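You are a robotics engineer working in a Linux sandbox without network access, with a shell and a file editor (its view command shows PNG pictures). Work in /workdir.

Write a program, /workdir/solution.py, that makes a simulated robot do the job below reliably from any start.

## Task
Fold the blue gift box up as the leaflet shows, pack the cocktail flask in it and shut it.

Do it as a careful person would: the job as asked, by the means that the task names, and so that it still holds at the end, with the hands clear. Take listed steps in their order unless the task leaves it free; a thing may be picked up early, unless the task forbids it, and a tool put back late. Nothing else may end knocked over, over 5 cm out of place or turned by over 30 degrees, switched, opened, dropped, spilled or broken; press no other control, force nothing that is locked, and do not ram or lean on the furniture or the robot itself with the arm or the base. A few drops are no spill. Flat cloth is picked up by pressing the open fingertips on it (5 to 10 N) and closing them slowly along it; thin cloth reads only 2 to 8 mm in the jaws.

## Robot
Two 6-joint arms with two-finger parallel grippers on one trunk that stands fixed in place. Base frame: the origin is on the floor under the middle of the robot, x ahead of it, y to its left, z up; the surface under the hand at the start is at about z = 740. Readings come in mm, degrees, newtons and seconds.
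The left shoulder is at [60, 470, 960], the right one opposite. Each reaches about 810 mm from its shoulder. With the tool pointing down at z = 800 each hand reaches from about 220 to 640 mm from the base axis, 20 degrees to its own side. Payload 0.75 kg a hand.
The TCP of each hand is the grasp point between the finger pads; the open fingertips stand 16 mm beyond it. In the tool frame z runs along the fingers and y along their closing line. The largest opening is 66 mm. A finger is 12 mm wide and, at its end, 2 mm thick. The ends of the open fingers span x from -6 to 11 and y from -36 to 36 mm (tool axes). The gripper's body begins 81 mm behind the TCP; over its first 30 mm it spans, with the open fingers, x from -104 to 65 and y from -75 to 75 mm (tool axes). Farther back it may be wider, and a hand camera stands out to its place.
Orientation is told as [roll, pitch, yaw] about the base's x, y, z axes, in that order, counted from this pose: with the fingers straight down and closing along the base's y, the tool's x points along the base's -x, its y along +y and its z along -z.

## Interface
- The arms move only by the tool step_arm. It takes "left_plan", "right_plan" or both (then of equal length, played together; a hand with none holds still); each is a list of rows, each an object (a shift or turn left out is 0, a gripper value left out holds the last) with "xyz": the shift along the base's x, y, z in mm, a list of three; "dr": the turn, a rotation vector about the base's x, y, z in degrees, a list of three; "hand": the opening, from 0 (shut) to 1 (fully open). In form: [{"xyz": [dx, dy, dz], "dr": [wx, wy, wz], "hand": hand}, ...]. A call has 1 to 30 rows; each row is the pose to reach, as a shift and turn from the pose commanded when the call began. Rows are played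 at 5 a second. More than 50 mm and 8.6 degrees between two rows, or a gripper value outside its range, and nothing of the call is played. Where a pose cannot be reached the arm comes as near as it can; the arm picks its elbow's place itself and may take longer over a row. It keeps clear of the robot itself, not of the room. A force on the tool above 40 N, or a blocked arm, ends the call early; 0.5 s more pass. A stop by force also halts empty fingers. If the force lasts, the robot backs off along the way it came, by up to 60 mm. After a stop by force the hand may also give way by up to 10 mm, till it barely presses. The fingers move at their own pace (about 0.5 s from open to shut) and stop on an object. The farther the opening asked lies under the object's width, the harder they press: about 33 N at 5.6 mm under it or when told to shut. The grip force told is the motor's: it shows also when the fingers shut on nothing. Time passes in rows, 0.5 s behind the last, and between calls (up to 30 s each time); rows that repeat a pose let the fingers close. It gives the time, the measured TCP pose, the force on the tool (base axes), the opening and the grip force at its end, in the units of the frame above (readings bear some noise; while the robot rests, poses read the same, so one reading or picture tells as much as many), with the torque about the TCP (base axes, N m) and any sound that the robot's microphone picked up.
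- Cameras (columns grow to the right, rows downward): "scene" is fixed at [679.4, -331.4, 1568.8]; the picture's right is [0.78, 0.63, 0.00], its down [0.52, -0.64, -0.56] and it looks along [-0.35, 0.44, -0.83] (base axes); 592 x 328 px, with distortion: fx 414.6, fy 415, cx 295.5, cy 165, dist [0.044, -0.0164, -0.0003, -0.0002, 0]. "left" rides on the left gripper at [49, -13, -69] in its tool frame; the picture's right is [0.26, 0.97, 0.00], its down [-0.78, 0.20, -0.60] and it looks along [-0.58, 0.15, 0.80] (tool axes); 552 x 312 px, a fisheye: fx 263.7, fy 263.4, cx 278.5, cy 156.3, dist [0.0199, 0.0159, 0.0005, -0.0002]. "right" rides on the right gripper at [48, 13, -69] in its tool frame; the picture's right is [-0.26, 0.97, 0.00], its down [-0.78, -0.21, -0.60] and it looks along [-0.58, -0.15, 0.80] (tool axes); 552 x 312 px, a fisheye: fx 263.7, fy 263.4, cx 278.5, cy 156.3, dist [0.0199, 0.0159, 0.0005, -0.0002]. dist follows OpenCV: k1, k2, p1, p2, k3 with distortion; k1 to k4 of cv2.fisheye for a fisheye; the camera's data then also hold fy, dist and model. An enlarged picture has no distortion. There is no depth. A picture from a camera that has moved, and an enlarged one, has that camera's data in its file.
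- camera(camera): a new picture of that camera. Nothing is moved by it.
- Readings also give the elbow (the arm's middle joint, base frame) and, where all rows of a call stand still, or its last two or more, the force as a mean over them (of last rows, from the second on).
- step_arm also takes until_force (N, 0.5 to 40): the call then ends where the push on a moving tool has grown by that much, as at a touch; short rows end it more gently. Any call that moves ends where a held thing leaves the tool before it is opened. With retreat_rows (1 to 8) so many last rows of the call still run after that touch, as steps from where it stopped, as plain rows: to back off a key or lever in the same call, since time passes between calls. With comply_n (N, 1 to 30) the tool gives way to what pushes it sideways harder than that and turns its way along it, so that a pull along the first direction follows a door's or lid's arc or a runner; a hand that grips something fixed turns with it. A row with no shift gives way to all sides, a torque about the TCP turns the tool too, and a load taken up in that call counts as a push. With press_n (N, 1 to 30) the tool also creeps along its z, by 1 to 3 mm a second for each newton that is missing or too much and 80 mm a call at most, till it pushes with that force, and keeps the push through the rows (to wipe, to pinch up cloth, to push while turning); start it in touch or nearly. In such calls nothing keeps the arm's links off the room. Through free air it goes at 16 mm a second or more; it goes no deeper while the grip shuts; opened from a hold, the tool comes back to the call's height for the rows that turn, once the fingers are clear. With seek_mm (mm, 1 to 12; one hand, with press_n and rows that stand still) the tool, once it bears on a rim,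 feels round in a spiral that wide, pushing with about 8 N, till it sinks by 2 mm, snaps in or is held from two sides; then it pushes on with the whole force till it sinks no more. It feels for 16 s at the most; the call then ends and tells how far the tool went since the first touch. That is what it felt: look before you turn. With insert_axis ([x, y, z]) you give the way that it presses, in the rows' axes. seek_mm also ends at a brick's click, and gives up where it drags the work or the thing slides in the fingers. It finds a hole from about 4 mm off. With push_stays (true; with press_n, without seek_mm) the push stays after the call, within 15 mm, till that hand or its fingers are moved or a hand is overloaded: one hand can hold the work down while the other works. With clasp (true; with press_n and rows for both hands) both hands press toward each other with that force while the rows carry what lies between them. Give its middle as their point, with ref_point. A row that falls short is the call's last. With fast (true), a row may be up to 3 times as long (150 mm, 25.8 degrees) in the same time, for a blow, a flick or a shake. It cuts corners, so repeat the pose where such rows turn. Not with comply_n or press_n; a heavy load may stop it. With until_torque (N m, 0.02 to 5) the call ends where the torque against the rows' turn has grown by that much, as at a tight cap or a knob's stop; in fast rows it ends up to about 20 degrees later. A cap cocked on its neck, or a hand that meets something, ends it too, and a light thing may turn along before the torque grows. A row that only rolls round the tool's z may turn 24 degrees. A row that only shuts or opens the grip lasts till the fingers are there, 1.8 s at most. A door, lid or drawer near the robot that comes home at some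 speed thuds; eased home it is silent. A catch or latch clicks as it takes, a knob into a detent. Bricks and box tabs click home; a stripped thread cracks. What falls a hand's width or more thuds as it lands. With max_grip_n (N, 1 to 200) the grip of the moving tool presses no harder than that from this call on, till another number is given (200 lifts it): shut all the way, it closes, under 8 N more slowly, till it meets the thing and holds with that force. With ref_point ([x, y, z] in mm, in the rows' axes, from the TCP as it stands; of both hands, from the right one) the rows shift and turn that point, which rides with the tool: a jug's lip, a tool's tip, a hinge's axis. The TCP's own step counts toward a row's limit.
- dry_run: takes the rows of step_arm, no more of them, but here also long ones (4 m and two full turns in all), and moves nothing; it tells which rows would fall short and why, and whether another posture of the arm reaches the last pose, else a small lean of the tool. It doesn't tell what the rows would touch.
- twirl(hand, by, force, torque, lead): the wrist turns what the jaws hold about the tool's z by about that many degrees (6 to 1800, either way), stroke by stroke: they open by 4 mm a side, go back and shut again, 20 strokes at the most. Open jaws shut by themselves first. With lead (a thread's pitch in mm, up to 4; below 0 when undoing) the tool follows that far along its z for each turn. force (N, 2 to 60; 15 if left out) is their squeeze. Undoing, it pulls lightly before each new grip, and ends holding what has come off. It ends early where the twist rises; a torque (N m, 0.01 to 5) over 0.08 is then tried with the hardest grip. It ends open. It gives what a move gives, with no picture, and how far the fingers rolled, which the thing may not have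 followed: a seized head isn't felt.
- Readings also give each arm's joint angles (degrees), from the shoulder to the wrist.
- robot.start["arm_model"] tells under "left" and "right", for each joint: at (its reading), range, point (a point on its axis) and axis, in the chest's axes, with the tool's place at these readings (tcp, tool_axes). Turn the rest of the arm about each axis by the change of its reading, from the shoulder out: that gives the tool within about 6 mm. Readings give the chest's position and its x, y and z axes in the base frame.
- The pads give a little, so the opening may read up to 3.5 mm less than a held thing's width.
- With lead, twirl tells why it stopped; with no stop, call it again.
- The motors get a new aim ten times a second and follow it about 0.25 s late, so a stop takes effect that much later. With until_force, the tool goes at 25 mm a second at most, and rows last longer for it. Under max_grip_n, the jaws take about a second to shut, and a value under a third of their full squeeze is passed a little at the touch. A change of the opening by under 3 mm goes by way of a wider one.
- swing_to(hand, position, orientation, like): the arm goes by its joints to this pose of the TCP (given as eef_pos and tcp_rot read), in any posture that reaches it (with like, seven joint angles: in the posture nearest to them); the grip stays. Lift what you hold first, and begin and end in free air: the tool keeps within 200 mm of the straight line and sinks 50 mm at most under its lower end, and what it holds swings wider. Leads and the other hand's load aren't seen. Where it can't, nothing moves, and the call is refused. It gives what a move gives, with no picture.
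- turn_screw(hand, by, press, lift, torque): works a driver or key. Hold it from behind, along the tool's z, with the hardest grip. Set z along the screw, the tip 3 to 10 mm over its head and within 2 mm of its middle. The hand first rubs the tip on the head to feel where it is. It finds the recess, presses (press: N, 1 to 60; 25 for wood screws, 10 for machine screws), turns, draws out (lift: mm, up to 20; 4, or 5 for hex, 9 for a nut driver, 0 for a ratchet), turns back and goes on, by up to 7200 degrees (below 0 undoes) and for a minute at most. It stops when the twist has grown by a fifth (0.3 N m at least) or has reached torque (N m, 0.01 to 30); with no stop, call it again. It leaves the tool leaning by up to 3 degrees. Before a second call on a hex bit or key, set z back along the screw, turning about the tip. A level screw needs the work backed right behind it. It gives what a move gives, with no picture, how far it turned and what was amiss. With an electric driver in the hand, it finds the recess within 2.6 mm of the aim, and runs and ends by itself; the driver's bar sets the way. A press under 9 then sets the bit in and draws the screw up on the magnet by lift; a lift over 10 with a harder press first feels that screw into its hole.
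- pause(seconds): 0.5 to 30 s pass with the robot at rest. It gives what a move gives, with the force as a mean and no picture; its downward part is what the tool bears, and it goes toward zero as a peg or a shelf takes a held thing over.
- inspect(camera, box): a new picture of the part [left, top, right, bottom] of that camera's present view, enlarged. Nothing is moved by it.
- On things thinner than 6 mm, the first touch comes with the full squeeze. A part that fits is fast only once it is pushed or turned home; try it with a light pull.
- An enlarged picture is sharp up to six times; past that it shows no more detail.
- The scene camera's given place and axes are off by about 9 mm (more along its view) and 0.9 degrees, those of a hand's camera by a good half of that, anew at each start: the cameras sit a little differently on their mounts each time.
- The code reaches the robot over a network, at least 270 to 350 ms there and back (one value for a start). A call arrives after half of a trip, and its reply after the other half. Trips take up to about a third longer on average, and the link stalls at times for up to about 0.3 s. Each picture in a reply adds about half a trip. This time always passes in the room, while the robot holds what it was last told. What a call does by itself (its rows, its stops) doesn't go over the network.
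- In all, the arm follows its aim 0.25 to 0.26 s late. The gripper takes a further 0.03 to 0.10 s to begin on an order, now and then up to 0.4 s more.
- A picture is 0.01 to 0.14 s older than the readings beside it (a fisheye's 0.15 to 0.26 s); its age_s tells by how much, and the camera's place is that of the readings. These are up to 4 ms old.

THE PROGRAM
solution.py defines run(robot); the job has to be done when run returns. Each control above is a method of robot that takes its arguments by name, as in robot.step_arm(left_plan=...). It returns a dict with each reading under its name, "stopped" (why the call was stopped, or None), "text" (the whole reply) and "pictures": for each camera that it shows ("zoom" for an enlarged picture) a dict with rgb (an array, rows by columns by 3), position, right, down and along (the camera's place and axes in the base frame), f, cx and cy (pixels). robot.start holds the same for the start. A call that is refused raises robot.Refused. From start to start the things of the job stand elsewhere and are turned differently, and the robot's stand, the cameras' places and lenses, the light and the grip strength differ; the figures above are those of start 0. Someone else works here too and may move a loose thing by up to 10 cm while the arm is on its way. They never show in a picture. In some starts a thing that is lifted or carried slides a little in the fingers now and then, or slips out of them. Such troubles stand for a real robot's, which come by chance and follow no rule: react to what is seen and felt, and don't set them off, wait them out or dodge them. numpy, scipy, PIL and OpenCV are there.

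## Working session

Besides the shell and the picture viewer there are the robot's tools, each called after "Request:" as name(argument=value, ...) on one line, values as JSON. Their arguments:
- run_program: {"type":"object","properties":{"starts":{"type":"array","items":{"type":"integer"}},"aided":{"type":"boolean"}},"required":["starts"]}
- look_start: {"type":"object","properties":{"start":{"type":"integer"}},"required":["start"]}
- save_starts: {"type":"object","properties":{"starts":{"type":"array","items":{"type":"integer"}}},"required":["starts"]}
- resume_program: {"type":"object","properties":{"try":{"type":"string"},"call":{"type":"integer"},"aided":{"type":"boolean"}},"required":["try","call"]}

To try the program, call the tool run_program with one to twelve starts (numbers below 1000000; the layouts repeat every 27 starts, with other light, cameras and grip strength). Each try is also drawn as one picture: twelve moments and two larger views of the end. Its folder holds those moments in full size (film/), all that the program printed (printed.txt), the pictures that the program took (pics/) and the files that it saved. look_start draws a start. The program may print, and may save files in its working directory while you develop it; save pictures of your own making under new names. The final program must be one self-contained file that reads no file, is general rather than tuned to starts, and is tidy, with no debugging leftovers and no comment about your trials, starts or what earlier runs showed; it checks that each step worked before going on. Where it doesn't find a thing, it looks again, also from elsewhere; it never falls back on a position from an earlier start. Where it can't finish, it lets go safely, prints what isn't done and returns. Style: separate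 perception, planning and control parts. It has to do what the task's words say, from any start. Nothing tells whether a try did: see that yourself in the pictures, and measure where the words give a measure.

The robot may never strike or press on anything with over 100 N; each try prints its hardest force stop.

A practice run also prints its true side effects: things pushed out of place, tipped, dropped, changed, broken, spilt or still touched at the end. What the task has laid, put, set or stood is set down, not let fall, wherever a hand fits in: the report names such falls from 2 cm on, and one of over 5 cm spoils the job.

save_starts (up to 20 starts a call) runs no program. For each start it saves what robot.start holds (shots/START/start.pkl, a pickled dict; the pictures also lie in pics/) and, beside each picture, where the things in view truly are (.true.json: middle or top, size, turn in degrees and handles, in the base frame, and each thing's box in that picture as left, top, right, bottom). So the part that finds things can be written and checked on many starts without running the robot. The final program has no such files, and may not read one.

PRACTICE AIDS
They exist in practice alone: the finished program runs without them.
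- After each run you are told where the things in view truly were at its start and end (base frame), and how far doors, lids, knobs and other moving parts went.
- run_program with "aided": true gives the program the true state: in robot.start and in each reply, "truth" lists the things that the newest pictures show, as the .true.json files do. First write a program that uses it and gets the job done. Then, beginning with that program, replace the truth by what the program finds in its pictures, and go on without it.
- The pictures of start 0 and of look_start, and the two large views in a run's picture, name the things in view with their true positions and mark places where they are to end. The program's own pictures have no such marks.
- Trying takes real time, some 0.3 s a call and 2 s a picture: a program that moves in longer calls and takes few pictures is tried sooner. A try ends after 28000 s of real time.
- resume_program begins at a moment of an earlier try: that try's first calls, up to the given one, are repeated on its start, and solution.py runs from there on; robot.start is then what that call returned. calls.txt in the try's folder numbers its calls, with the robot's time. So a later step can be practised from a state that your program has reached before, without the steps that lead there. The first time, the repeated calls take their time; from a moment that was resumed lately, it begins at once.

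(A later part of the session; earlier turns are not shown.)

```bash
cd /workdir && sed -n 293,340p src/f_job.py && cat src/d3_tasks.py
```

```text
    def pick_flask(self, hand, grip):
        arm, plan = self.arms[hand], self.reach_for_flask(hand, lambda flask: pick_plan(flask, *grip))
        self.run(hand, plan)
        if plan and self.has_flask(hand):
            tip, axes = plan[2][1][0].tip, plan[2][1][0].axes
            arm.load, self.picked = (flask_points(self.world.flask) - 12 * UP - tip) @ axes, (self.world.flask, *grip)
            self.world = self.world.with_flask(None)
            return True
        self.rig.grip(hand, MAX_GAP)
        return False

    def has_flask(self, hand):
        return abs(self.arms[hand].gap - FLASK_SIZE[1]) < 5

    def put_flask(self, hand, plan, place=None):
        try:
            self.go(hand, plan[0][1][0])
        except Trouble:
            if self.has_flask(hand):
                raise
        kept = self.has_flask(hand)
        self.run(hand, plan[1:] if kept else [("free", MAX_GAP)])
        self.arms[hand].load, self.world = None, self.world.with_flask(place if kept else None)
        return kept

    def pack_flask(self):
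        for _ in range(4):
            self.look(STILL)
            self.park_flask([self.box])
            (lean, flip), _ = packing_grip(self.world.flask, self.box, np.vstack([self.world.fixed, self.box.raised()]))
            if self.pick_flask("right", (lean, 0, 0, flip)):
                self.put_flask("right", pack_plan(self.box, lean, flip))
            self.watch("right")
            self.look()
            if self.flask_is_packed():
                return
        raise Trouble("the flask is not in the box")

    def flask_is_packed(self):
        self.watch("right", 300, 160)
        flask, seen = search_flask(self.eyes.views(self.box.points(["base"]), 60), self.box.frame.origin, CARD)
        corners = self.box.frame.local(flask_points(flask))
        self.note("packed %s %.2f" % (np.abs(corners).max(0), seen))
        self.watch("right")
        return seen > 0.4 and np.all(np.abs(corners[:, :2]) < (56, 86))

    # -- front and back wall -------------------------------------------------
    def raise_wall(self, wall):
# ----------------------------------------------------------------------------
# Planning: which way a hand does its work, and where the box lies for it
# ----------------------------------------------------------------------------
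class Task:
    """Work for one hand. maker(box, hand, *option) plans it; it may touch panels with these words in their names."""

    def __init__(self, hand, maker, options, touches=(), enough=8.0, bend=1, state=None):
        self.hand, self.maker, self.options, self.touches = hand, maker, list(options), touches
        self.enough, self.bend, self.state = enough, bend, state

    def plan(self, box, option):
        return self.maker(box, self.hand, *option)

    def room(self, box, around, option, spare=0.0):
        """How much more than enough room this option leaves, up to `spare`."""
        things = np.vstack([box.changed(self.state).raised(self.touches), around])
        return plan_room(self.hand, self.plan(box, option), things, self.enough + spare, self.bend) - self.enough

    def best(self, box, around, spare=0.0):
        return first_best(self.options, lambda option: self.room(box, around, option, spare), spare)


def first_best(options, room, wanted=0.0):
    """The first option that has the wanted room, or else the roomiest; and its room."""
    best = None, -np.inf
    for option in options:
        best = max(best, (option, room(option)), key=lambda pair: pair[1])
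        if best[1] >= wanted - 1e-6:
            break
    return best


def flap_of(side):
    return [side + " " + part for part in ("outer wall", "wall top", "inner wall", "front ear", "back ear")]


def pinch_task(wall):
    return Task("left", pinch_plan, [(wall,)], ["left %s ear" % wall], 4)


def wall_task(wall):
    return Task("left", wall_room_plan, [(wall,)], ["left %s ear" % wall], 3, bend=1 if wall == "back" else -1)


def hold_task(wall):
    poses = product((-15, -25), (-25, -35, -45), (90, 150, 180))
    return Task("right", press_plan, [(-15 if wall == "back" else 0, -35, pose, 0, 16) for pose in poses],
                enough=4, state={wall + " wall": 85})


FRONT_GRIPS = list(product((20, 26, 14, 34), (90, -90)))


def front_grip_task(hand):
    return Task(hand, front_grip_plan, FRONT_GRIPS, ["front wall"], 4)


def front_hold_task(hand):
    return Task(hand, front_hold_plan, FRONT_GRIPS, ["wall", "ear"], 6)


def ear_task(hand, wall):
    poses = {"front": ((10, 39, -153), (10, 40, -11), (5, 45, -11)), "back": ((-20, 48, 180), (-15, 48, 180), (-9, 47, -166))}
    return Task(hand, ear_plan, [(wall, pose) for pose in poses[wall]], ["%s %s ear" % (hand, wall)], 6)


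def side_task(hand, work):
    return Task(hand, lambda *arguments: work(SideFlap(*arguments)),
                ((-15, -20, 180), (-10, -24, 180), (-8, -12, 0), (-5, -18, 0)), flap_of(hand),
                -2 if work is SideFlap.rolling else 5, state={"back wall": 92})


def draw_task(hand):
    return Task(hand, draw_plan, product((40, 50, 30), (1, -1)), ["lid", "tuck"], 5)


def side_grip_task(hand):
    return Task(hand, side_grip_plan, product((-25, -31, -19), (180, 0)), flap_of(hand), 5)


def wing_task(hand):
    return Task(hand, lambda *arguments: Wing(*arguments).plan(), product((50, 58, 44, 66), (90, -90)), ["lid"], 4)


def tuck_task(hand):
    return Task(hand, tuck_plan, product((24, 30, 18, 36), (-1,)), ["tuck", "lid"], 2)


def lid_task():
    return Task("left", lambda box, hand, slant: Corner(box, slant).plan(), product((18, 22, 14, 26)), ["lid", "tuck", "front"], 6)


def flap_angles(side, *angles):
    return dict(zip(flap_of(side), angles))


BACK_UP = {"back wall": 78}
WALLS_UP = {**BACK_UP, "front wall": 78}
LEFT_UP = {**WALLS_UP, **flap_angles("left", 48, 34, 15, 80, 80)}
BOTH_UP = {**LEFT_UP, **flap_angles("right", 48, 34, 15, 80, 80)}
RIGHT_DONE = {**BOTH_UP, "back wall": 87, "front wall": 87, **flap_angles("right", 90, 85, 95, 90, 90)}
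TRAY = {**RIGHT_DONE, **flap_angles("left", 90, 85, 95, 90, 90)}
WINGS_IN = {**TRAY, "left lid wing": 94, "right lid wing": 94}


class Stage:
    """A part of the job that is done with the box in one place: the place liked best, and the tasks with their states."""

    def __init__(self, place, *work):
        self.place, self.work = vec(*place), work

    def room(self, frame, world, floor=NO_ROOM):
        """The least room to spare with the box in this frame; the search ends once it is below `floor`."""
        room = world.room_for(Box(frame, self.work[0][0]))
        for angles, task in self.work:
            if room < floor:
                break
            room = min(room, task.best(Box(frame, angles), world.points)[1])
        return room

    def find_place(self, world, misses=()):
        """A near place that leaves enough room, also when it is missed by each of `misses`."""
        shifts = np.array(list(product(np.arange(-90, 91, 10), np.arange(-105, 106, 15), np.arange(-30, 31, 5))))
        costs = 0.07 * np.linalg.norm(shifts * (1, 1, 3), axis=1)
        best, most = self.place, NO_ROOM
        for i in np.argsort(costs):
            room = 0.0
            for miss in [(0, 0, 0), *misses]:
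                if room - costs[i] > most:
                    room = min(room, self.room(Frame(*(self.place + shifts[i] + miss)), world, most + costs[i]))
            if room - costs[i] > most:
                best, most = self.place + shifts[i], room - costs[i]
        return Frame(*best)


STAGES = {
    "back wall": Stage((322, 95, 4), ({}, wall_task("back")), ({}, pinch_task("back")), ({}, hold_task("back"))),
    "front wall": Stage((435, 92, -15), (BACK_UP, wall_task("front")), (BACK_UP, pinch_task("front")),
                        (BACK_UP, hold_task("front")), (WALLS_UP, front_grip_task("right"))),
    "left flap": Stage((410, 95, -3), (WALLS_UP, front_hold_task("right")), (WALLS_UP, side_task("left", SideFlap.raising)),
                       (WALLS_UP, ear_task("left", "front")), (WALLS_UP, ear_task("left", "back")),
                       (LEFT_UP, front_grip_task("left"))),
    "right flap": Stage((405, 70, 0), (LEFT_UP, front_hold_task("left")), (LEFT_UP, ear_task("right", "back")),
                        (LEFT_UP, ear_task("right", "front")), (LEFT_UP, side_task("right", SideFlap.raising)),
                        (BOTH_UP, side_task("right", SideFlap.rolling)), (BOTH_UP, draw_task("left"))),
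    "left roll": Stage((420, 65, -12), (RIGHT_DONE, side_grip_task("right")), (RIGHT_DONE, side_task("left", SideFlap.rolling))),
    "lid": Stage((435, 55, 3), (TRAY, side_grip_task("left")), (TRAY, side_grip_task("right")), (TRAY, wing_task("right")),
                 (TRAY, wing_task("left")), (WINGS_IN, tuck_task("left")),
                 ({**WINGS_IN, "lid": 13, "tuck flap": 53}, lid_task())),
}


class World:
    """The table's outline, the leaflet, and the flask while it lies on the table."""

    def __init__(self, outline, leaflet, flask=None):
        self.outline, self.leaflet, self.flask = outline, leaflet, flask
        self.fixed = leaflet_points(leaflet)
        self.points = self.fixed if flask is None else np.vstack([self.fixed, flask_points(flask)])

    def with_flask(self, flask):
        return World(self.outline, self.leaflet, flask)

    def support(self, points):
        """How far the points are inside the table's edge."""
        return min(cv2.pointPolygonTest(self.outline, (float(x), float(y)), True) for x, y, _ in points)

    def room_for(self, box):
        near = self.points[self.points[:, 2] < TABLE_Z + 60]
        gap = cdist(box.footprint()[:, :2], near[:, :2]).min()
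        return min(self.support(box.place("base", PANELS["base"].ring)) - 12, gap - 12, 0.0)


def watch_way(hand, target, things, distance=400.0, azimuth=100.0, elevation=38.0):
    """A pose, on the hand's own side and out of the way, from which its camera sees the target."""
    def room(way):
        q = posture(hand, way.tip, way.axes)
        if q is None:
            return NO_ROOM
        shape = Shape(hand, q, MAX_GAP)
        return min(joint_room(q) - 10, shape.distance_to_robot() - 35, shape.distance(things) - 40, 0.0)

    options = product((0, -50, 50), elevation + vec(0, 10, 22), (0, 15, -15, 30, 45), (0, 40, -40))
    return first_best((view_way(hand, target, SIDE[hand] * (azimuth + a), e, distance + d, roll) for d, e, a, roll in options), room)[0]


def survey_ways(hand, target, things, other, count=9):
    """Poses for pictures of the flat blank that together tell the most about the joints' offsets."""
    rng, options = np.random.default_rng(1), []
    for _ in range(900):
        way = view_way(hand, target + rng.uniform(-40, 40, 3) * (1, 1, 0), rng.uniform(0, 360), rng.uniform(42, 88),
                       rng.uniform(220, 340), rng.uniform(0, 360))
        q = posture(hand, way.tip, way.axes)
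        if q is not None and joint_room(q) > 12:
            shape = Shape(hand, q, MAX_GAP)
            if min(shape.height() - 75, shape.distance_to_robot() - 45, shape.distance(things) - 55, shape.distance_to_arm(other) - 55) > 0:
                jac = jacobian(hand, q)
                jac[:3] += np.cross(jac[3:].T, target - way.tip).T
                stand = np.vstack([np.c_[np.eye(3), np.radians(np.cross(np.eye(3)[:2], target - shoulder_of(hand)).T)],
                                   np.c_[np.zeros((3, 3)), np.radians(np.eye(3)[:, :2])]])
                slopes = np.hstack([np.radians(jac), stand, np.vstack([way.axes, np.zeros((3, 3))])])
                slopes *= vec(1, 1, 1, 250, 250, 250)[:, None]
                options.append((way, q, slopes.T @ slopes))
    known, chosen = np.diag(Mounts.HAND_DOUBTS[:-3] ** -2), []
    for _ in range(min(count, len(options))):
        chosen.append(options.pop(int(np.argmax([np.linalg.slogdet(known + option[2])[1] for option in options]))))
        known = known + chosen[-1][2]
    return [way for way, q, _ in sorted(chosen, key=lambda option: option[1][5])]


def slide_path(box, target, world):
    """Frames from the box's place to the target that keep it on the table and off the other things."""
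    start, end = box.frame.params(), target.params()
    end[2] = start[2] + wrap(end[2] - start[2])
    count = int(max(abs(end[2] - start[2]) / 6, np.linalg.norm((end - start)[:2]) / 20)) + 2
    least = min(world.room_for(box), world.room_for(box.changed(frame=target))) - 1

    def path(bow):
        return [Frame(*(start + f * (end - start) + sind(180 * f) ** 0.5 * vec(*bow, 0))) for f in np.linspace(0, 0.99999, count + 2 * any(bow))]

    bows = [(0, 0)] + [(r * cosd(a), r * sind(a)) for r in (20, 40, 60, 90) for a in range(0, 360, 45)]
    return path(first_best(bows, lambda bow: min(world.room_for(box.changed(frame=f)) for f in path(bow)) - least)[0])


def slide_move(box, path, world):
    """The hand, and the option of press_plan, that take the box farthest along the path; and how many frames that is."""
    spots = [(0, 186, MAX_GAP)] + [(77, 80, 42.0)] * int(box.angles["back wall"] < 10)
    best = None, None, 1
    for (x, y, gap), (hand, side), lean, azimuth in product(spots, product(HANDS, (1, -1)), (0, 15, -15, 30, -30, -42), (90, -90)):
        option, count = (x, side * y, (0, lean, azimuth), gap, 13), 0
        for frame in path:
            there = box.changed(frame=frame)
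            if (world.support([frame(x + dx, side * y, 0) for dx in (-50, 50)]) < 10 or
                    plan_room(hand, press_plan(there, hand, *option), np.vstack([there.raised(), world.points])) < 3):
                break
            count += 1
        if count > best[2] * (1.5 if gap < MAX_GAP else 1):
            best = hand, option, count
        if best[2] == len(path):
            break
    return best


def flask_grip(hand, flask, things):
    """The best option of pick_plan, and its room to spare."""
    askew = [(0, 0), (8, 0), (-8, 0), (0, 12), (0, -12), *product((8, -8), (12, -12))]
    options = [(lean, side, twist, flip) for (side, twist), lean, flip
               in product(askew, (20, -20, 30, -30, 10, -10, 0, 40, -40), (0, 180))]
    option, room = first_best(options, lambda o: plan_room(hand, pick_plan(flask, *o), things) - 7)
    return option, room + 3.5


def packing_grip(flask, box, things):
    """The best (lean, flip) for the right hand to take the flask and lay it in the box, and its room to spare."""
    lid = box.raised(without=["wall", "ear"])

    def room(option):
        pick, pack = plan_room("right", pick_plan(flask, option[0], 0, 0, option[1]), things), pack_plan(box, *option)
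        return (pick if pick < 0 else min(pick, plan_room("right", pack, []), plan_room("right", pack[:1], lid))) - 7

    return first_best(product((20, -20, 30, -30, 10, -10), (0, 180)), room)


def ground_of(boxes):
    return np.vstack([box.points()[::2] for box in boxes])[:, :2]


def flask_margin(flask, ground):
    return cdist(flask_points(flask)[::2, :2], ground).min()


def flask_places(near, world):
    """Frames on the table, the nearest first."""
    spots = grid(np.arange(240, 640, 20), np.arange(-400, 200, 20), 0)[:, :2]
    spots = spots[cdist(spots, world.fixed[:, :2]).min(1) > 90]
    for x, y in spots[np.argsort(np.linalg.norm(spots - near[:2], axis=1))]:
        if world.support([(x, y, 0)]) > 45:
            away = np.degrees(np.arctan2(y - shoulder_of("right")[1], x - shoulder_of("right")[0]))
            for heading in (0, 180, -20, 160, 20, 200, -45, 135):
                frame = Frame(x, y, away + heading)
                if world.support(flask_points(frame)[::4]) > 14:
                    yield frame


PARKING_MISSES = ((8, 8, 6), (8, 8, -6), (0, 0, 0), (-4, -4, 0))


def find_parking(grip, ground, margin, tray, world):
    """A place for the flask, a margin off this ground, where the right hand can take it again beside the tray."""
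    things = np.vstack([world.fixed, tray.raised()])
    for frame in flask_places(world.flask.origin, world):
        if (cdist([frame.origin[:2]], ground).min() > margin + 20 and flask_margin(frame, ground) > margin
                and plan_room("right", put_plan(frame, *grip), world.fixed) >= 4
                and np.abs(flask_points(frame) - flask_points(world.flask)).max() > 15
                and all(packing_grip(Frame(*(frame.params() + miss)), tray, things)[1] >= 0 for miss in PARKING_MISSES)):
            return frame
    return None


def find_relay(grip, world):
    """A place where the left hand can put the flask for the right hand to take it."""
    for frame in flask_places(vec(470, -10), world):
        if plan_room("left", put_plan(frame, *grip), world.fixed) >= 4 and flask_grip("right", frame, world.fixed)[1] >= 3:
            return frame
    return None


def nudge_move(flask, things):
    """The best (hand, end, lean, flip) for drawing the flask nearer, and its room to spare."""
    options = product(HANDS, (1, -1), (20, 30, 38, 44, 49), (0, 180))
    nearest = sorted(options, key=lambda o: np.linalg.norm((flask(40 * o[1], 0, 0) - shoulder_of(o[0]))[:2]))
    return first_best(nearest, lambda o: plan_room(o[0], nudge_plan(flask, *o), things) - 3)
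```

```bash
cd /workdir && cat src/d2_plans.py
```

```text
# ----------------------------------------------------------------------------
# Planning: the moves of the job. A plan is a list of steps: (name, waypoints or a finger gap)
# ----------------------------------------------------------------------------
def stance(frame, lean_x, lean_y, azimuth):
    """Tool axes for a hand leaning towards the frame's X and Y, its camera side towards the azimuth."""
    z = -vec(np.tan(np.radians(lean_x)), np.tan(np.radians(lean_y)), 1)
    return frame.axes @ tool_axes(z, x=vec(cosd(azimuth), sind(azimuth), 0))


def plan_room(hand, plan, things, enough=10.0, bend=1):
    return clearance(hand, [way for _, ways in plan if isinstance(ways, list) for way in ways], things, bend, enough)


def view_way(hand, target, azimuth, elevation, distance, roll=0.0):
    """The pose from which the hand's camera looks at the target, over the fingers."""
    sight = -vec(cosd(elevation) * cosd(azimuth), cosd(elevation) * sind(azimuth), sind(elevation))
    camera, aim = vec(48.5, -13 * SIDE[hand], -69 - TIP), vec(-0.45, 0.12 * SIDE[hand], 0.88)
    axes = tool_axes(sight, x=-UP) @ rot_z(np.radians(roll)) @ tool_axes(aim, x=vec(1, 0, 0)).T
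    return Way(target - distance * sight - axes @ camera, axes, MAX_GAP)


def press_plan(box, hand, x, y, pose, gap, force):
    """Set the fingertips on the card and press."""
    axes = stance(box.frame, *pose)
    point = box.frame(x, y, CARD + 4.5 * np.hypot(*axes[:2, 2]))
    return [("start", [Way(point + 10 * UP - 60 * axes[:, 2], axes, gap)]), ("near", [Way(point + 11 * UP, axes)]),
            ("touch", [Way(point, axes, rows=2), Way(point, axes, push=-force * UP, rest=True, rows=2)])]


class Pinch:
    """The ways of a hand that lifts a flat ear: one finger presses before its crease, the other takes its edge up."""

    SPARE = 4.0

    def __init__(self, box, hand, wall):
        panel, self.roll = PANELS["%s %s ear" % (hand, wall)], -SIDE[hand]
        self.hinge, self.out = box.frame(*panel.hinge[:2], 0), box.frame.dir(panel.outward)
        self.inner, self.tilt = panel.length + self.SPARE - MAX_GAP, 42.0 if wall == "back" else 45.0

    def way(self, lean, along, z, span=MAX_GAP, force=0.0, **more):
        axes = tool_axes(-self.out * sind(lean) - UP * cosd(lean), y=self.out * self.roll)
        inner = self.hinge + along * self.out + z * UP
        return Way(inner + axes[:, 1] * self.roll * span / 2, axes, push=-force * UP, at=inner, **more)

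    def along(self, arm):
        """Where the inner finger is, outward from the crease."""
        tip, axes = arm.pose
        return (tip - axes[:, 1] * self.roll * arm.gap / 2 - self.hinge) @ self.out

    def steps(self):
        way, inner = self.way, self.inner
        return [("start", [way(3, inner, 66, gap=MAX_GAP)]), ("near", [way(3, inner, 22)]), ("near", [way(3, inner, 7)]),
                ("tilt", [way(-self.tilt, inner, 3, 45, gap=45)])]


def pinch_plan(box, hand, wall):
    return Pinch(box, hand, wall).steps()


EAR_GRIP = 18.0
WALL_TURNS = (0, 20, 40, 60, 80, 90, 100, 110, 120, 130, 140, 170)
EAR_TURNS = {"back": (55, 39, 29, 17, 4, -10, -28, -45, -58, -66, -72, -74),
             "front": (50, 40, 30, 22, 10, 0, -12, -25, -26, -28, -32, -36)}


def ear_grip(box, hand, wall, angle, back=0.0, below=0.0, **more):
    """The pose of a hand on its ear of a wall that is folded by this angle."""
    ear, sx, sy = "%s %s ear" % (hand, wall), 1 if wall == "back" else -1, SIDE[hand]
    axes, origin = box.changed({wall + " wall": angle, ear: np.interp(angle, WALL_TURNS, EAR_TURNS[wall])}).placement(ear)
    z = -vec(sx * sind(30), sy * cosd(30), 0)
    tip = vec(sx * 84.5, sy * (85 + EAR_GRIP), CARD / 2 - below) - back * z
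    return Way(axes @ tip + origin, axes @ tool_axes(z, y=-sx * sy * UP), **more)


def wall_plan(box, hand, wall):
    """Raise a wall by its ear and take it far beyond the right angle, since the crease springs back."""
    def way(angle, **more):
        return ear_grip(box, hand, wall, angle, **more)

    def sweep(first, last, force):
        return [way(a, push=-force * UP) for a in np.linspace(first, last, abs(last - first) // 6 + 2)[1:]]

    now = int(np.clip(box.angles[wall + " wall"], 0, 66))
    return [("start", [way(now, back=36, below=5, gap=50 if wall == "back" else 45)]),
            ("near", [way(now, back=30, below=5)]), ("near", [way(now, back=24, below=4)]), ("in", [way(now, back=9, below=3)]),
            ("gripped", [way(now, back=4, gap=16, rows=2), way(now, gap=0, rows=4)]),
            ("raised", sweep(now, 72, 0)), ("over", sweep(72, 120, 3) + sweep(120, 142, 4)), ("back", sweep(138, 110, 3)),
            ("off", [way(110, gap=30, rows=2), way(110, back=60)])]


def wall_room_plan(box, hand, wall):
    return [(name, ways[::-3][::-1]) for name, ways in wall_plan(box, hand, wall) if name not in ("near", "back")]


def ear_plan(box, hand, wall, pose, peak=134.0):
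    """Push an ear in with the fingertips, low and far from its crease, well past the right angle."""
    s, inward, frame = SIDE[hand], 1 if wall == "front" else -1, box.frame
    slant, axes = 16 * cosd(box.angles[wall + " wall"]), stance(frame, pose[0], s * pose[1], s * pose[2])

    def way(x, y, z=17.0, **more):
        return Way(frame(inward * (x - slant - 51.5), s * (85 + y), z), axes, 0, **more)

    def on_ear(angle, **more):
        c, n = cosd(angle), sind(angle)
        push = (1.2 + angle / 120) * frame.dir(inward * c, -s * n, -0.6 * (angle > 60))
        return way(34 * n - 5 * c, 34 * c + 5 * n, push=push, **more)

    behind = min(box.angles["%s %s ear" % (hand, wall)], 0)
    start, end = way(-22 + 44 * sind(behind), 35 * cosd(behind)), way(30, 28)
    return [("start", [Way(start.tip - 45 * axes[:, 2], axes, 0)]), ("near", [start]),
            ("half", [way(-6 + 34 * sind(behind), 34 * cosd(behind)), way(-6, 36), way(8, 37)] + [on_ear(a) for a in (40, 55, 70)]),
            ("in", [on_ear(a) for a in np.linspace(80, peak, 7)]),
            ("held", [on_ear(peak, rest=True, rows=20)]),
            ("off", [on_ear(a) for a in (peak - 20, 100)] + [end, Way(end.tip - 45 * axes[:, 2], axes, 0)])]


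def front_grip(frame, hand, angle, lean, azimuth, back=0.0, **more):
    """The pose of a hand that holds the front wall, which stands at this angle, on its own side."""
    axes = frame.axes @ turn((0, angle - 90, 0)) @ stance(Frame(0, 0, 0), 0, SIDE[hand] * lean, azimuth)
    tip = Box(frame, {"front wall": angle}).place("front wall", (-79.5, SIDE[hand] * 45, CARD / 2))
    return Way(tip - back * axes[:, 2], axes, **more)


def front_grip_plan(box, hand, lean, azimuth):
    def way(**more):
        return front_grip(box.frame, hand, box.angles["front wall"], lean, azimuth, **more)

    return [("start", [way(back=55, gap=34)]), ("near", [way()]), ("gripped", 0)]


def front_hold_plan(box, hand, lean, azimuth):
    """All that a hand does while it holds the front wall."""
    return [("held", [front_grip(box.frame, hand, angle, lean + more, azimuth, gap=0) for angle, more in ((76, 0), (76, 10), (93, 0))])]


def panel_grip(box, name, x, y, slant, flip, back=0.0, **more):
    """A grip across a panel at (x, y) of the flat blank, the hand coming from the lid's end and from that side."""
    axes, origin = box.placement(name)
    z = -vec(cosd(slant), np.sign(y) * sind(slant), 0)
    return Way(axes @ (vec(x, y, CARD / 2) - back * z) + origin, axes @ tool_axes(z, y=flip * UP), **more)


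def draw_plan(box, hand, slant, flip):
    def way(angle, **more):
        return panel_grip(box.changed({"back wall": angle}), "lid", 170, SIDE[hand] * 80, slant, flip, **more)

    now = box.angles["back wall"]
    return [("start", [way(now, back=70, gap=40)]), ("near", [way(now)]), ("gripped", 0),
            ("drawn", [way(86, rows=3), way(93, push=-3 * UP, rows=2), way(92, push=-10 * UP, rows=3)])]


def side_grip_plan(box, hand, lean, azimuth):
    tip, axes = box.frame(-12, SIDE[hand] * 85, 29), stance(box.frame, lean, 0, azimuth)
    return [("start", [Way(tip - 65 * axes[:, 2], axes, 30)]), ("near", [Way(tip, axes, 30)]), ("gripped", 0)]


FLASK_GRIP = -10.0


def pick_plan(flask, lean, side, twist, flip):
    """Take the flask across its width."""
    axes = stance(Frame(0, 0, flask.heading + twist), lean, side, flip)
    tip = flask(FLASK_GRIP, 0, 8 + 0.4 * abs(side))

    def way(back, lift, gap=None):
        return Way(tip - back * axes[:, 2] + lift * UP, axes, gap)

    return [("start", [way(35, 40, MAX_GAP)]), ("near", [way(28, 0)]), ("down", [way(0, 0)]), ("gripped", 0), ("up", [way(0, 80)])]


def put_plan(flask, lean, side, twist, flip):
    axes = stance(flask, lean, side, flip)

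    def way(lift, **more):
        return Way(flask(FLASK_GRIP, 0, 8 + 0.4 * abs(side) + lift), axes, **more)

    return [("start", [way(70)]), ("down", [way(12), way(-2, rows=3)]), ("free", MAX_GAP), ("up", [way(70)])]


def nudge_plan(flask, hand, end, lean, flip):
    """Hook the shut fingers behind one end of the flask and draw it towards the shoulder."""
    home = unit((shoulder_of(hand) - flask.origin) * (1, 1, 0))
    far = -np.sign(home @ flask.axes[:, 1])
    facing = Frame(0, 0, np.degrees(np.arctan2(home[1], home[0])))
    hook = flask(54, far * 9, 7) if end > 0 else flask(-52, far * FLASK_SIZE[1] / 2, 7)
    pull = unit(home - far * flask.axes[:, 1])

    def way(along, lift):
        return Way(hook + along * pull + lift * UP, stance(facing, lean - 0.2 * (along + 24), 0, flip), 0)

    return [("start", [way(-20, 70)]), ("near", [way(-24, 25)]), ("down", [way(-24, 3)]),
            ("drawn", [way(0, 1), way(30, 0), way(60, 0)]), ("up", [way(45, 8), way(45, 70)])]


def pack_plan(box, lean, flip):
    """Lay the flask in the box, the hand tilted away from the lid."""
    heading = -90 * np.sign(lean)
    level = stance(Frame(0, 0, heading), lean, 0, flip)

    def way(x, z, tilt, **more):
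        return Way(box.frame(x, FLASK_GRIP * sind(heading), z), box.frame.axes @ turn((0, -tilt, 0)) @ level, **more)

    return [("start", [way(-25, 95, 18)]), ("near", [way(-10, 72, 18)]), ("in", [way(-2, 50, 16), way(2, 34, 13)]),
            ("down", [way(4, 17, 10, rows=3)]), ("free", 59),
            ("out", [way(3, 34, 12), way(0, 52, 16), way(-10, 72, 18), way(-35, 110, 18)])]


class Wing:
    """The ways of a hand that pushes a wing of the lid round with its front finger, then squeezes it against the lid."""

    WIDE, NARROW, SWEEP = 42.0, 26.0, (14, 36, 58, 78, 96, 112)

    def __init__(self, box, hand, lean, azimuth):
        self.frame, self.side = box.frame, SIDE[hand]
        self.now, self.hinge = (box.frame.local(b.place("lid", (152, self.side * 77.3, CARD / 2)))
                                for b in (box, box.changed({"back wall": 91, "lid": 2})))
        self.axes = stance(box.frame, 0, self.side * lean, azimuth)
        self.corner = 5.5 * box.frame.dir(0, -self.side * cosd(lean), sind(lean))

    def way(self, x, y, span=WIDE, back=0.0, **more):
        """The front fingertip's inner corner is x before the crease and y outward of it."""
        point = self.frame(self.hinge + vec(span / 2 - x, self.side * y, 0))
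        return Way(point - self.corner - back * self.axes[:, 2], self.axes, **more)

    def normal(self, angle):
        return self.frame.dir(-cosd(angle), -self.side * sind(angle), 0)

    def on(self, angle, force):
        c, n = cosd(angle), sind(angle)
        return self.way(26 * n - np.interp(angle, (0, 90), (12, 1.5)) * c, 26 * c + 1.5 * n, push=force * self.normal(angle))

    def plan(self):
        behind = self.hinge[0] - self.now[0] - 28
        return [("start", [self.way(behind, 22, back=45, gap=self.WIDE)]), ("near", [self.way(behind, 22)]),
                ("round", [self.on(a, 3) for a in self.SWEEP]), ("narrow", self.NARROW),
                ("in", [self.way(15, -22, self.NARROW, push=3 * self.normal(90), rows=3)]), ("squeezed", 0),
                ("held", [self.way(15, -22, self.NARROW, rest=True, rows=10)]), ("free", self.NARROW + 2),
                ("out", [self.way(16, -2, self.NARROW + 2, rows=8), self.way(16, 6, self.NARROW + 2, rows=2)]),
                ("off", [self.way(16, 22, self.NARROW + 2), self.way(16, 22, self.NARROW + 2, back=40)])]


def tuck_plan(box, hand, slant, flip, peak=108.0):
    """Fold the tuck flap, then bend the lid's crease by it; pushing down keeps the box from sliding."""
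    def way(state, **more):
        return panel_grip(state, "tuck flap", 216, SIDE[hand] * 12, slant, flip, **more)

    def bent(lid, tuck, force, **more):
        return way(box.changed({"back wall": 91, "lid": lid, "tuck flap": tuck}), push=-force * UP, **more)

    def folded(tuck, **more):
        return bent(-1 - tuck / 15, tuck, 9, **more)

    now = vec(box.angles["lid"], box.angles["tuck flap"])
    return [("start", [way(box, back=80 - now.sum() / 3, gap=44)]), ("near", [way(box)]), ("gripped", 0),
            ("half", [way(box, push=-5 * UP, rows=2)] + [bent(*angles, 9) for angles in np.linspace(now, (-5, 60), 5)]),
            ("folded", [folded(a) for a in np.linspace(72, peak, 4)] + [folded(peak, rows=70)]),
            ("back", [folded(90), folded(72), bent(2, 58, 10)]),
            ("bent", [bent(12, 51, 10), bent(21, 44, 9), bent(29, 38, 7), bent(29, 38, 7, rows=2)]),
            ("eased", [bent(20, 48, 3), bent(10, 58, 0)]), ("free", 26), ("off", [bent(10, 58, 0, back=48)])]


class Corner:
    """The ways of the left hand as its fingers straddle the crease between the lid and its tuck flap."""

    TUCK, REACH, BEFORE_RIM, INSIDE = 108.0, 37.0, 58.0, 71.0

    def __init__(self, box, slant):
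        self.box, self.slant = box, slant
        self.lid = box.angles["lid"] + box.angles["back wall"] - 90
        self.formed = max(self.lid + 10, 23)
        ends = [self.state(0, self.TUCK).place(name, (202 + d, 0, -0.5))
                for name, d in (("lid", 2 - self.REACH), ("tuck flap", self.REACH))]
        chord = box.frame.axes.T @ (ends[0] - ends[1])
        self.span, self.slope = np.linalg.norm(chord), np.degrees(np.arctan2(-chord[2], chord[0]))

    def state(self, lid, tuck):
        return self.box.changed({"back wall": 91, "lid": lid - 1, "tuck flap": tuck})

    def way(self, point, lean, span, finger, back=0.0, **more):
        """The rear (1) or the front (-1) fingertip is at the point."""
        frame = self.box.frame
        axes = frame.axes @ turn((0, lean, 0)) @ tool_axes(-vec(0, sind(self.slant), cosd(self.slant)), y=vec(1, 0, 0))
        edge_of_tip = 5.5 * sind(self.slant) * frame.dir(sind(lean), 0, cosd(lean))
        return Way(point - finger * axes[:, 1] * span / 2 + edge_of_tip - back * axes[:, 2], axes, **more)

    def on_tuck(self, state, **more):
        point = state.place("tuck flap", (202 + self.REACH, 0, -0.5))
        return self.way(point, self.slope - self.formed, self.span, -1, **more)

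    def forming(self):
        """The front finger folds the tuck flap down until the rear finger meets the lid."""
        def pushed(part, force):
            angle = self.box.angles["tuck flap"] + part ** 0.7 * (self.TUCK - self.box.angles["tuck flap"])
            return self.on_tuck(self.state(self.lid + part * (self.formed - self.lid), angle), push=-force * UP)

        return [("start", [self.on_tuck(self.box, back=45, gap=self.span)]), ("near", [self.on_tuck(self.box, back=6)]),
                ("down", [pushed(0.05, 1), pushed(0.27, 2), pushed(0.55, 2.5)]), ("formed", [pushed(0.82, 2.5), pushed(1, 2.5)])]

    def turning(self, tip, axes, lid):
        """From this pose the hand turns with the lid about its crease."""
        hinge, count = self.box.place("lid", (102, 0, CARD / 2)), int(abs(lid - self.lid) / 7) + 1
        turns = [turn(self.box.frame.dir(0, self.lid - angle, 0)) for angle in np.linspace(self.lid, lid, count + 1)[1:]]
        return [Way(hinge + turned @ (tip - hinge), turned @ axes, push=-2 * UP) for turned in turns]

    def pressing(self, span):
        """The front finger leaves the tuck flap and the rear finger presses the lid shut."""
        def pressed(lid, lean, force, **more):
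            point = self.state(lid, 0).place("lid", (204 - self.REACH, 0, -0.5))
            return self.way(point, lean, span, 1, push=-force * UP, **more)

        return [("loose", [pressed(74, -18, 4), pressed(78, -2, 5)]), ("shut", [pressed(84, 8, 6), pressed(90, 10, 9, rows=3)]),
                ("held", [pressed(90, 10, 9, rest=True, rows=28)]),
                ("off", [pressed(87, 10, 0, rows=3), pressed(87, 10, 0, back=70)])]

    def plan(self):
        steps = self.forming()
        formed, last = Corner(self.state(self.formed, self.TUCK), self.slant), steps[-1][1][-1]
        return steps + [("turned", formed.turning(last.tip, last.axes, self.INSIDE)[1::2])] + self.pressing(self.span)


class SideFlap:
    """The ways of a hand that works on a side flap."""

    def __init__(self, box, hand, x, lean_x, azimuth):
        self.box, self.hand, self.x, self.lean_x, self.azimuth = box, hand, x, lean_x, azimuth

    def on(self, rise, bend, curl, reach):
        """A point on the inner wall's outer face, for given angles of the flap's three creases."""
        names = [self.hand + " " + part for part in ("outer wall", "wall top", "inner wall")]
        box = self.box.changed(dict(zip(names, (rise, bend, curl))))
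        return box.place(names[2], (self.x, SIDE[self.hand] * (146.1 + reach), -0.5))

    def at(self, y, z):
        return self.box.frame(self.x, SIDE[self.hand] * y, z)

    def way(self, point, lean, span, finger, push=(0, 0), **more):
        """The outer (1) or the inner (-1) fingertip is at the point."""
        s, frame = SIDE[self.hand], self.box.frame
        axes = frame.axes @ turn((-s * lean, 0, 0)) @ stance(Frame(0, 0, 0), self.lean_x * (1 - lean / 80), 0, self.azimuth)
        across = axes[:, 1] * np.sign(axes[:, 1] @ frame.dir(0, s, 0))
        return Way(point - finger * across * span / 2, axes, span, frame.dir(0, s * push[0], push[1]), **more)

    def raising(self):
        way, on, at = self.way, self.on, self.at
        return [("start", [way(at(235, 60), 52, 66, 1)]),
                ("near", [way(at(212, 12), 52, 66, 1)]),
                ("under", [way(at(168, 10), 52, 66, 1)]),
                ("lift", [way(on(a, 2, 2, 22), 52, 66, 1, rows=3) for a in (10, 18)]),
                ("half", [way(on(a, 3, 3, 24), 50, 66, 1, (-1, 1)) for a in (28, 38, 50)]),
                ("up", [way(on(a, 5, 4, 26), 46, 66, 1, (-2, 0)) for a in (64, 78, 90)]),
                ("curl", [way(on(91, b, 10, 26), 44, 66, 1, (-5, -1)) for b in (15, 28, 42)]),
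                ("curl", [way(on(91, 56, c, 25), 40, 66, 1, (-3, -3)) for c in (14, 30, 45)]),
                ("wait", [way(on(91, 56, 45, 25), 40, 66, 1, (-2, -3), rest=True, rows=8)]),
                ("loose", [way(on(*a, 26), 46, 66, 1) for a in ((85, 40, 28), (65, 28, 20), (40, 22, 14))]),
                ("away", [way(at(190, 90), 48, 66, 1)])]

    def rolling(self):
        way, on, at = self.way, self.on, self.at
        return [("start", [way(at(185, 90), 40, 26, -1)]),
                ("near", [way(at(160, 50), 38, 26, -1)]),
                ("up again", [way(on(a, b, c, 10), 36, 26, -1, (-2, 0))
                              for a, b, c in ((40, 28, 22), (55, 30, 24), (70, 32, 26), (82, 34, 28), (91, 36, 30))]),
                ("bend", [way(on(91, 52, 34, 11), 26, 26, -1, (-3, -7))]),
                ("bend", [way(on(90, 70, 36, 12), 16, 26, -1, (-2, -9))]),
                ("bend", [way(on(90, 86, 38, 16), 8, 26, -1, (-1, -7))]),
                ("down", [way(at(91, 38), 3, 26, 1, (0, -5), rows=2)]),
                ("down", [way(at(91, 27), 0, 26, 1, (0, -3), rows=2)]),
                ("low", [way(at(92, 16), 0, 26, 1, rows=3)])]
```

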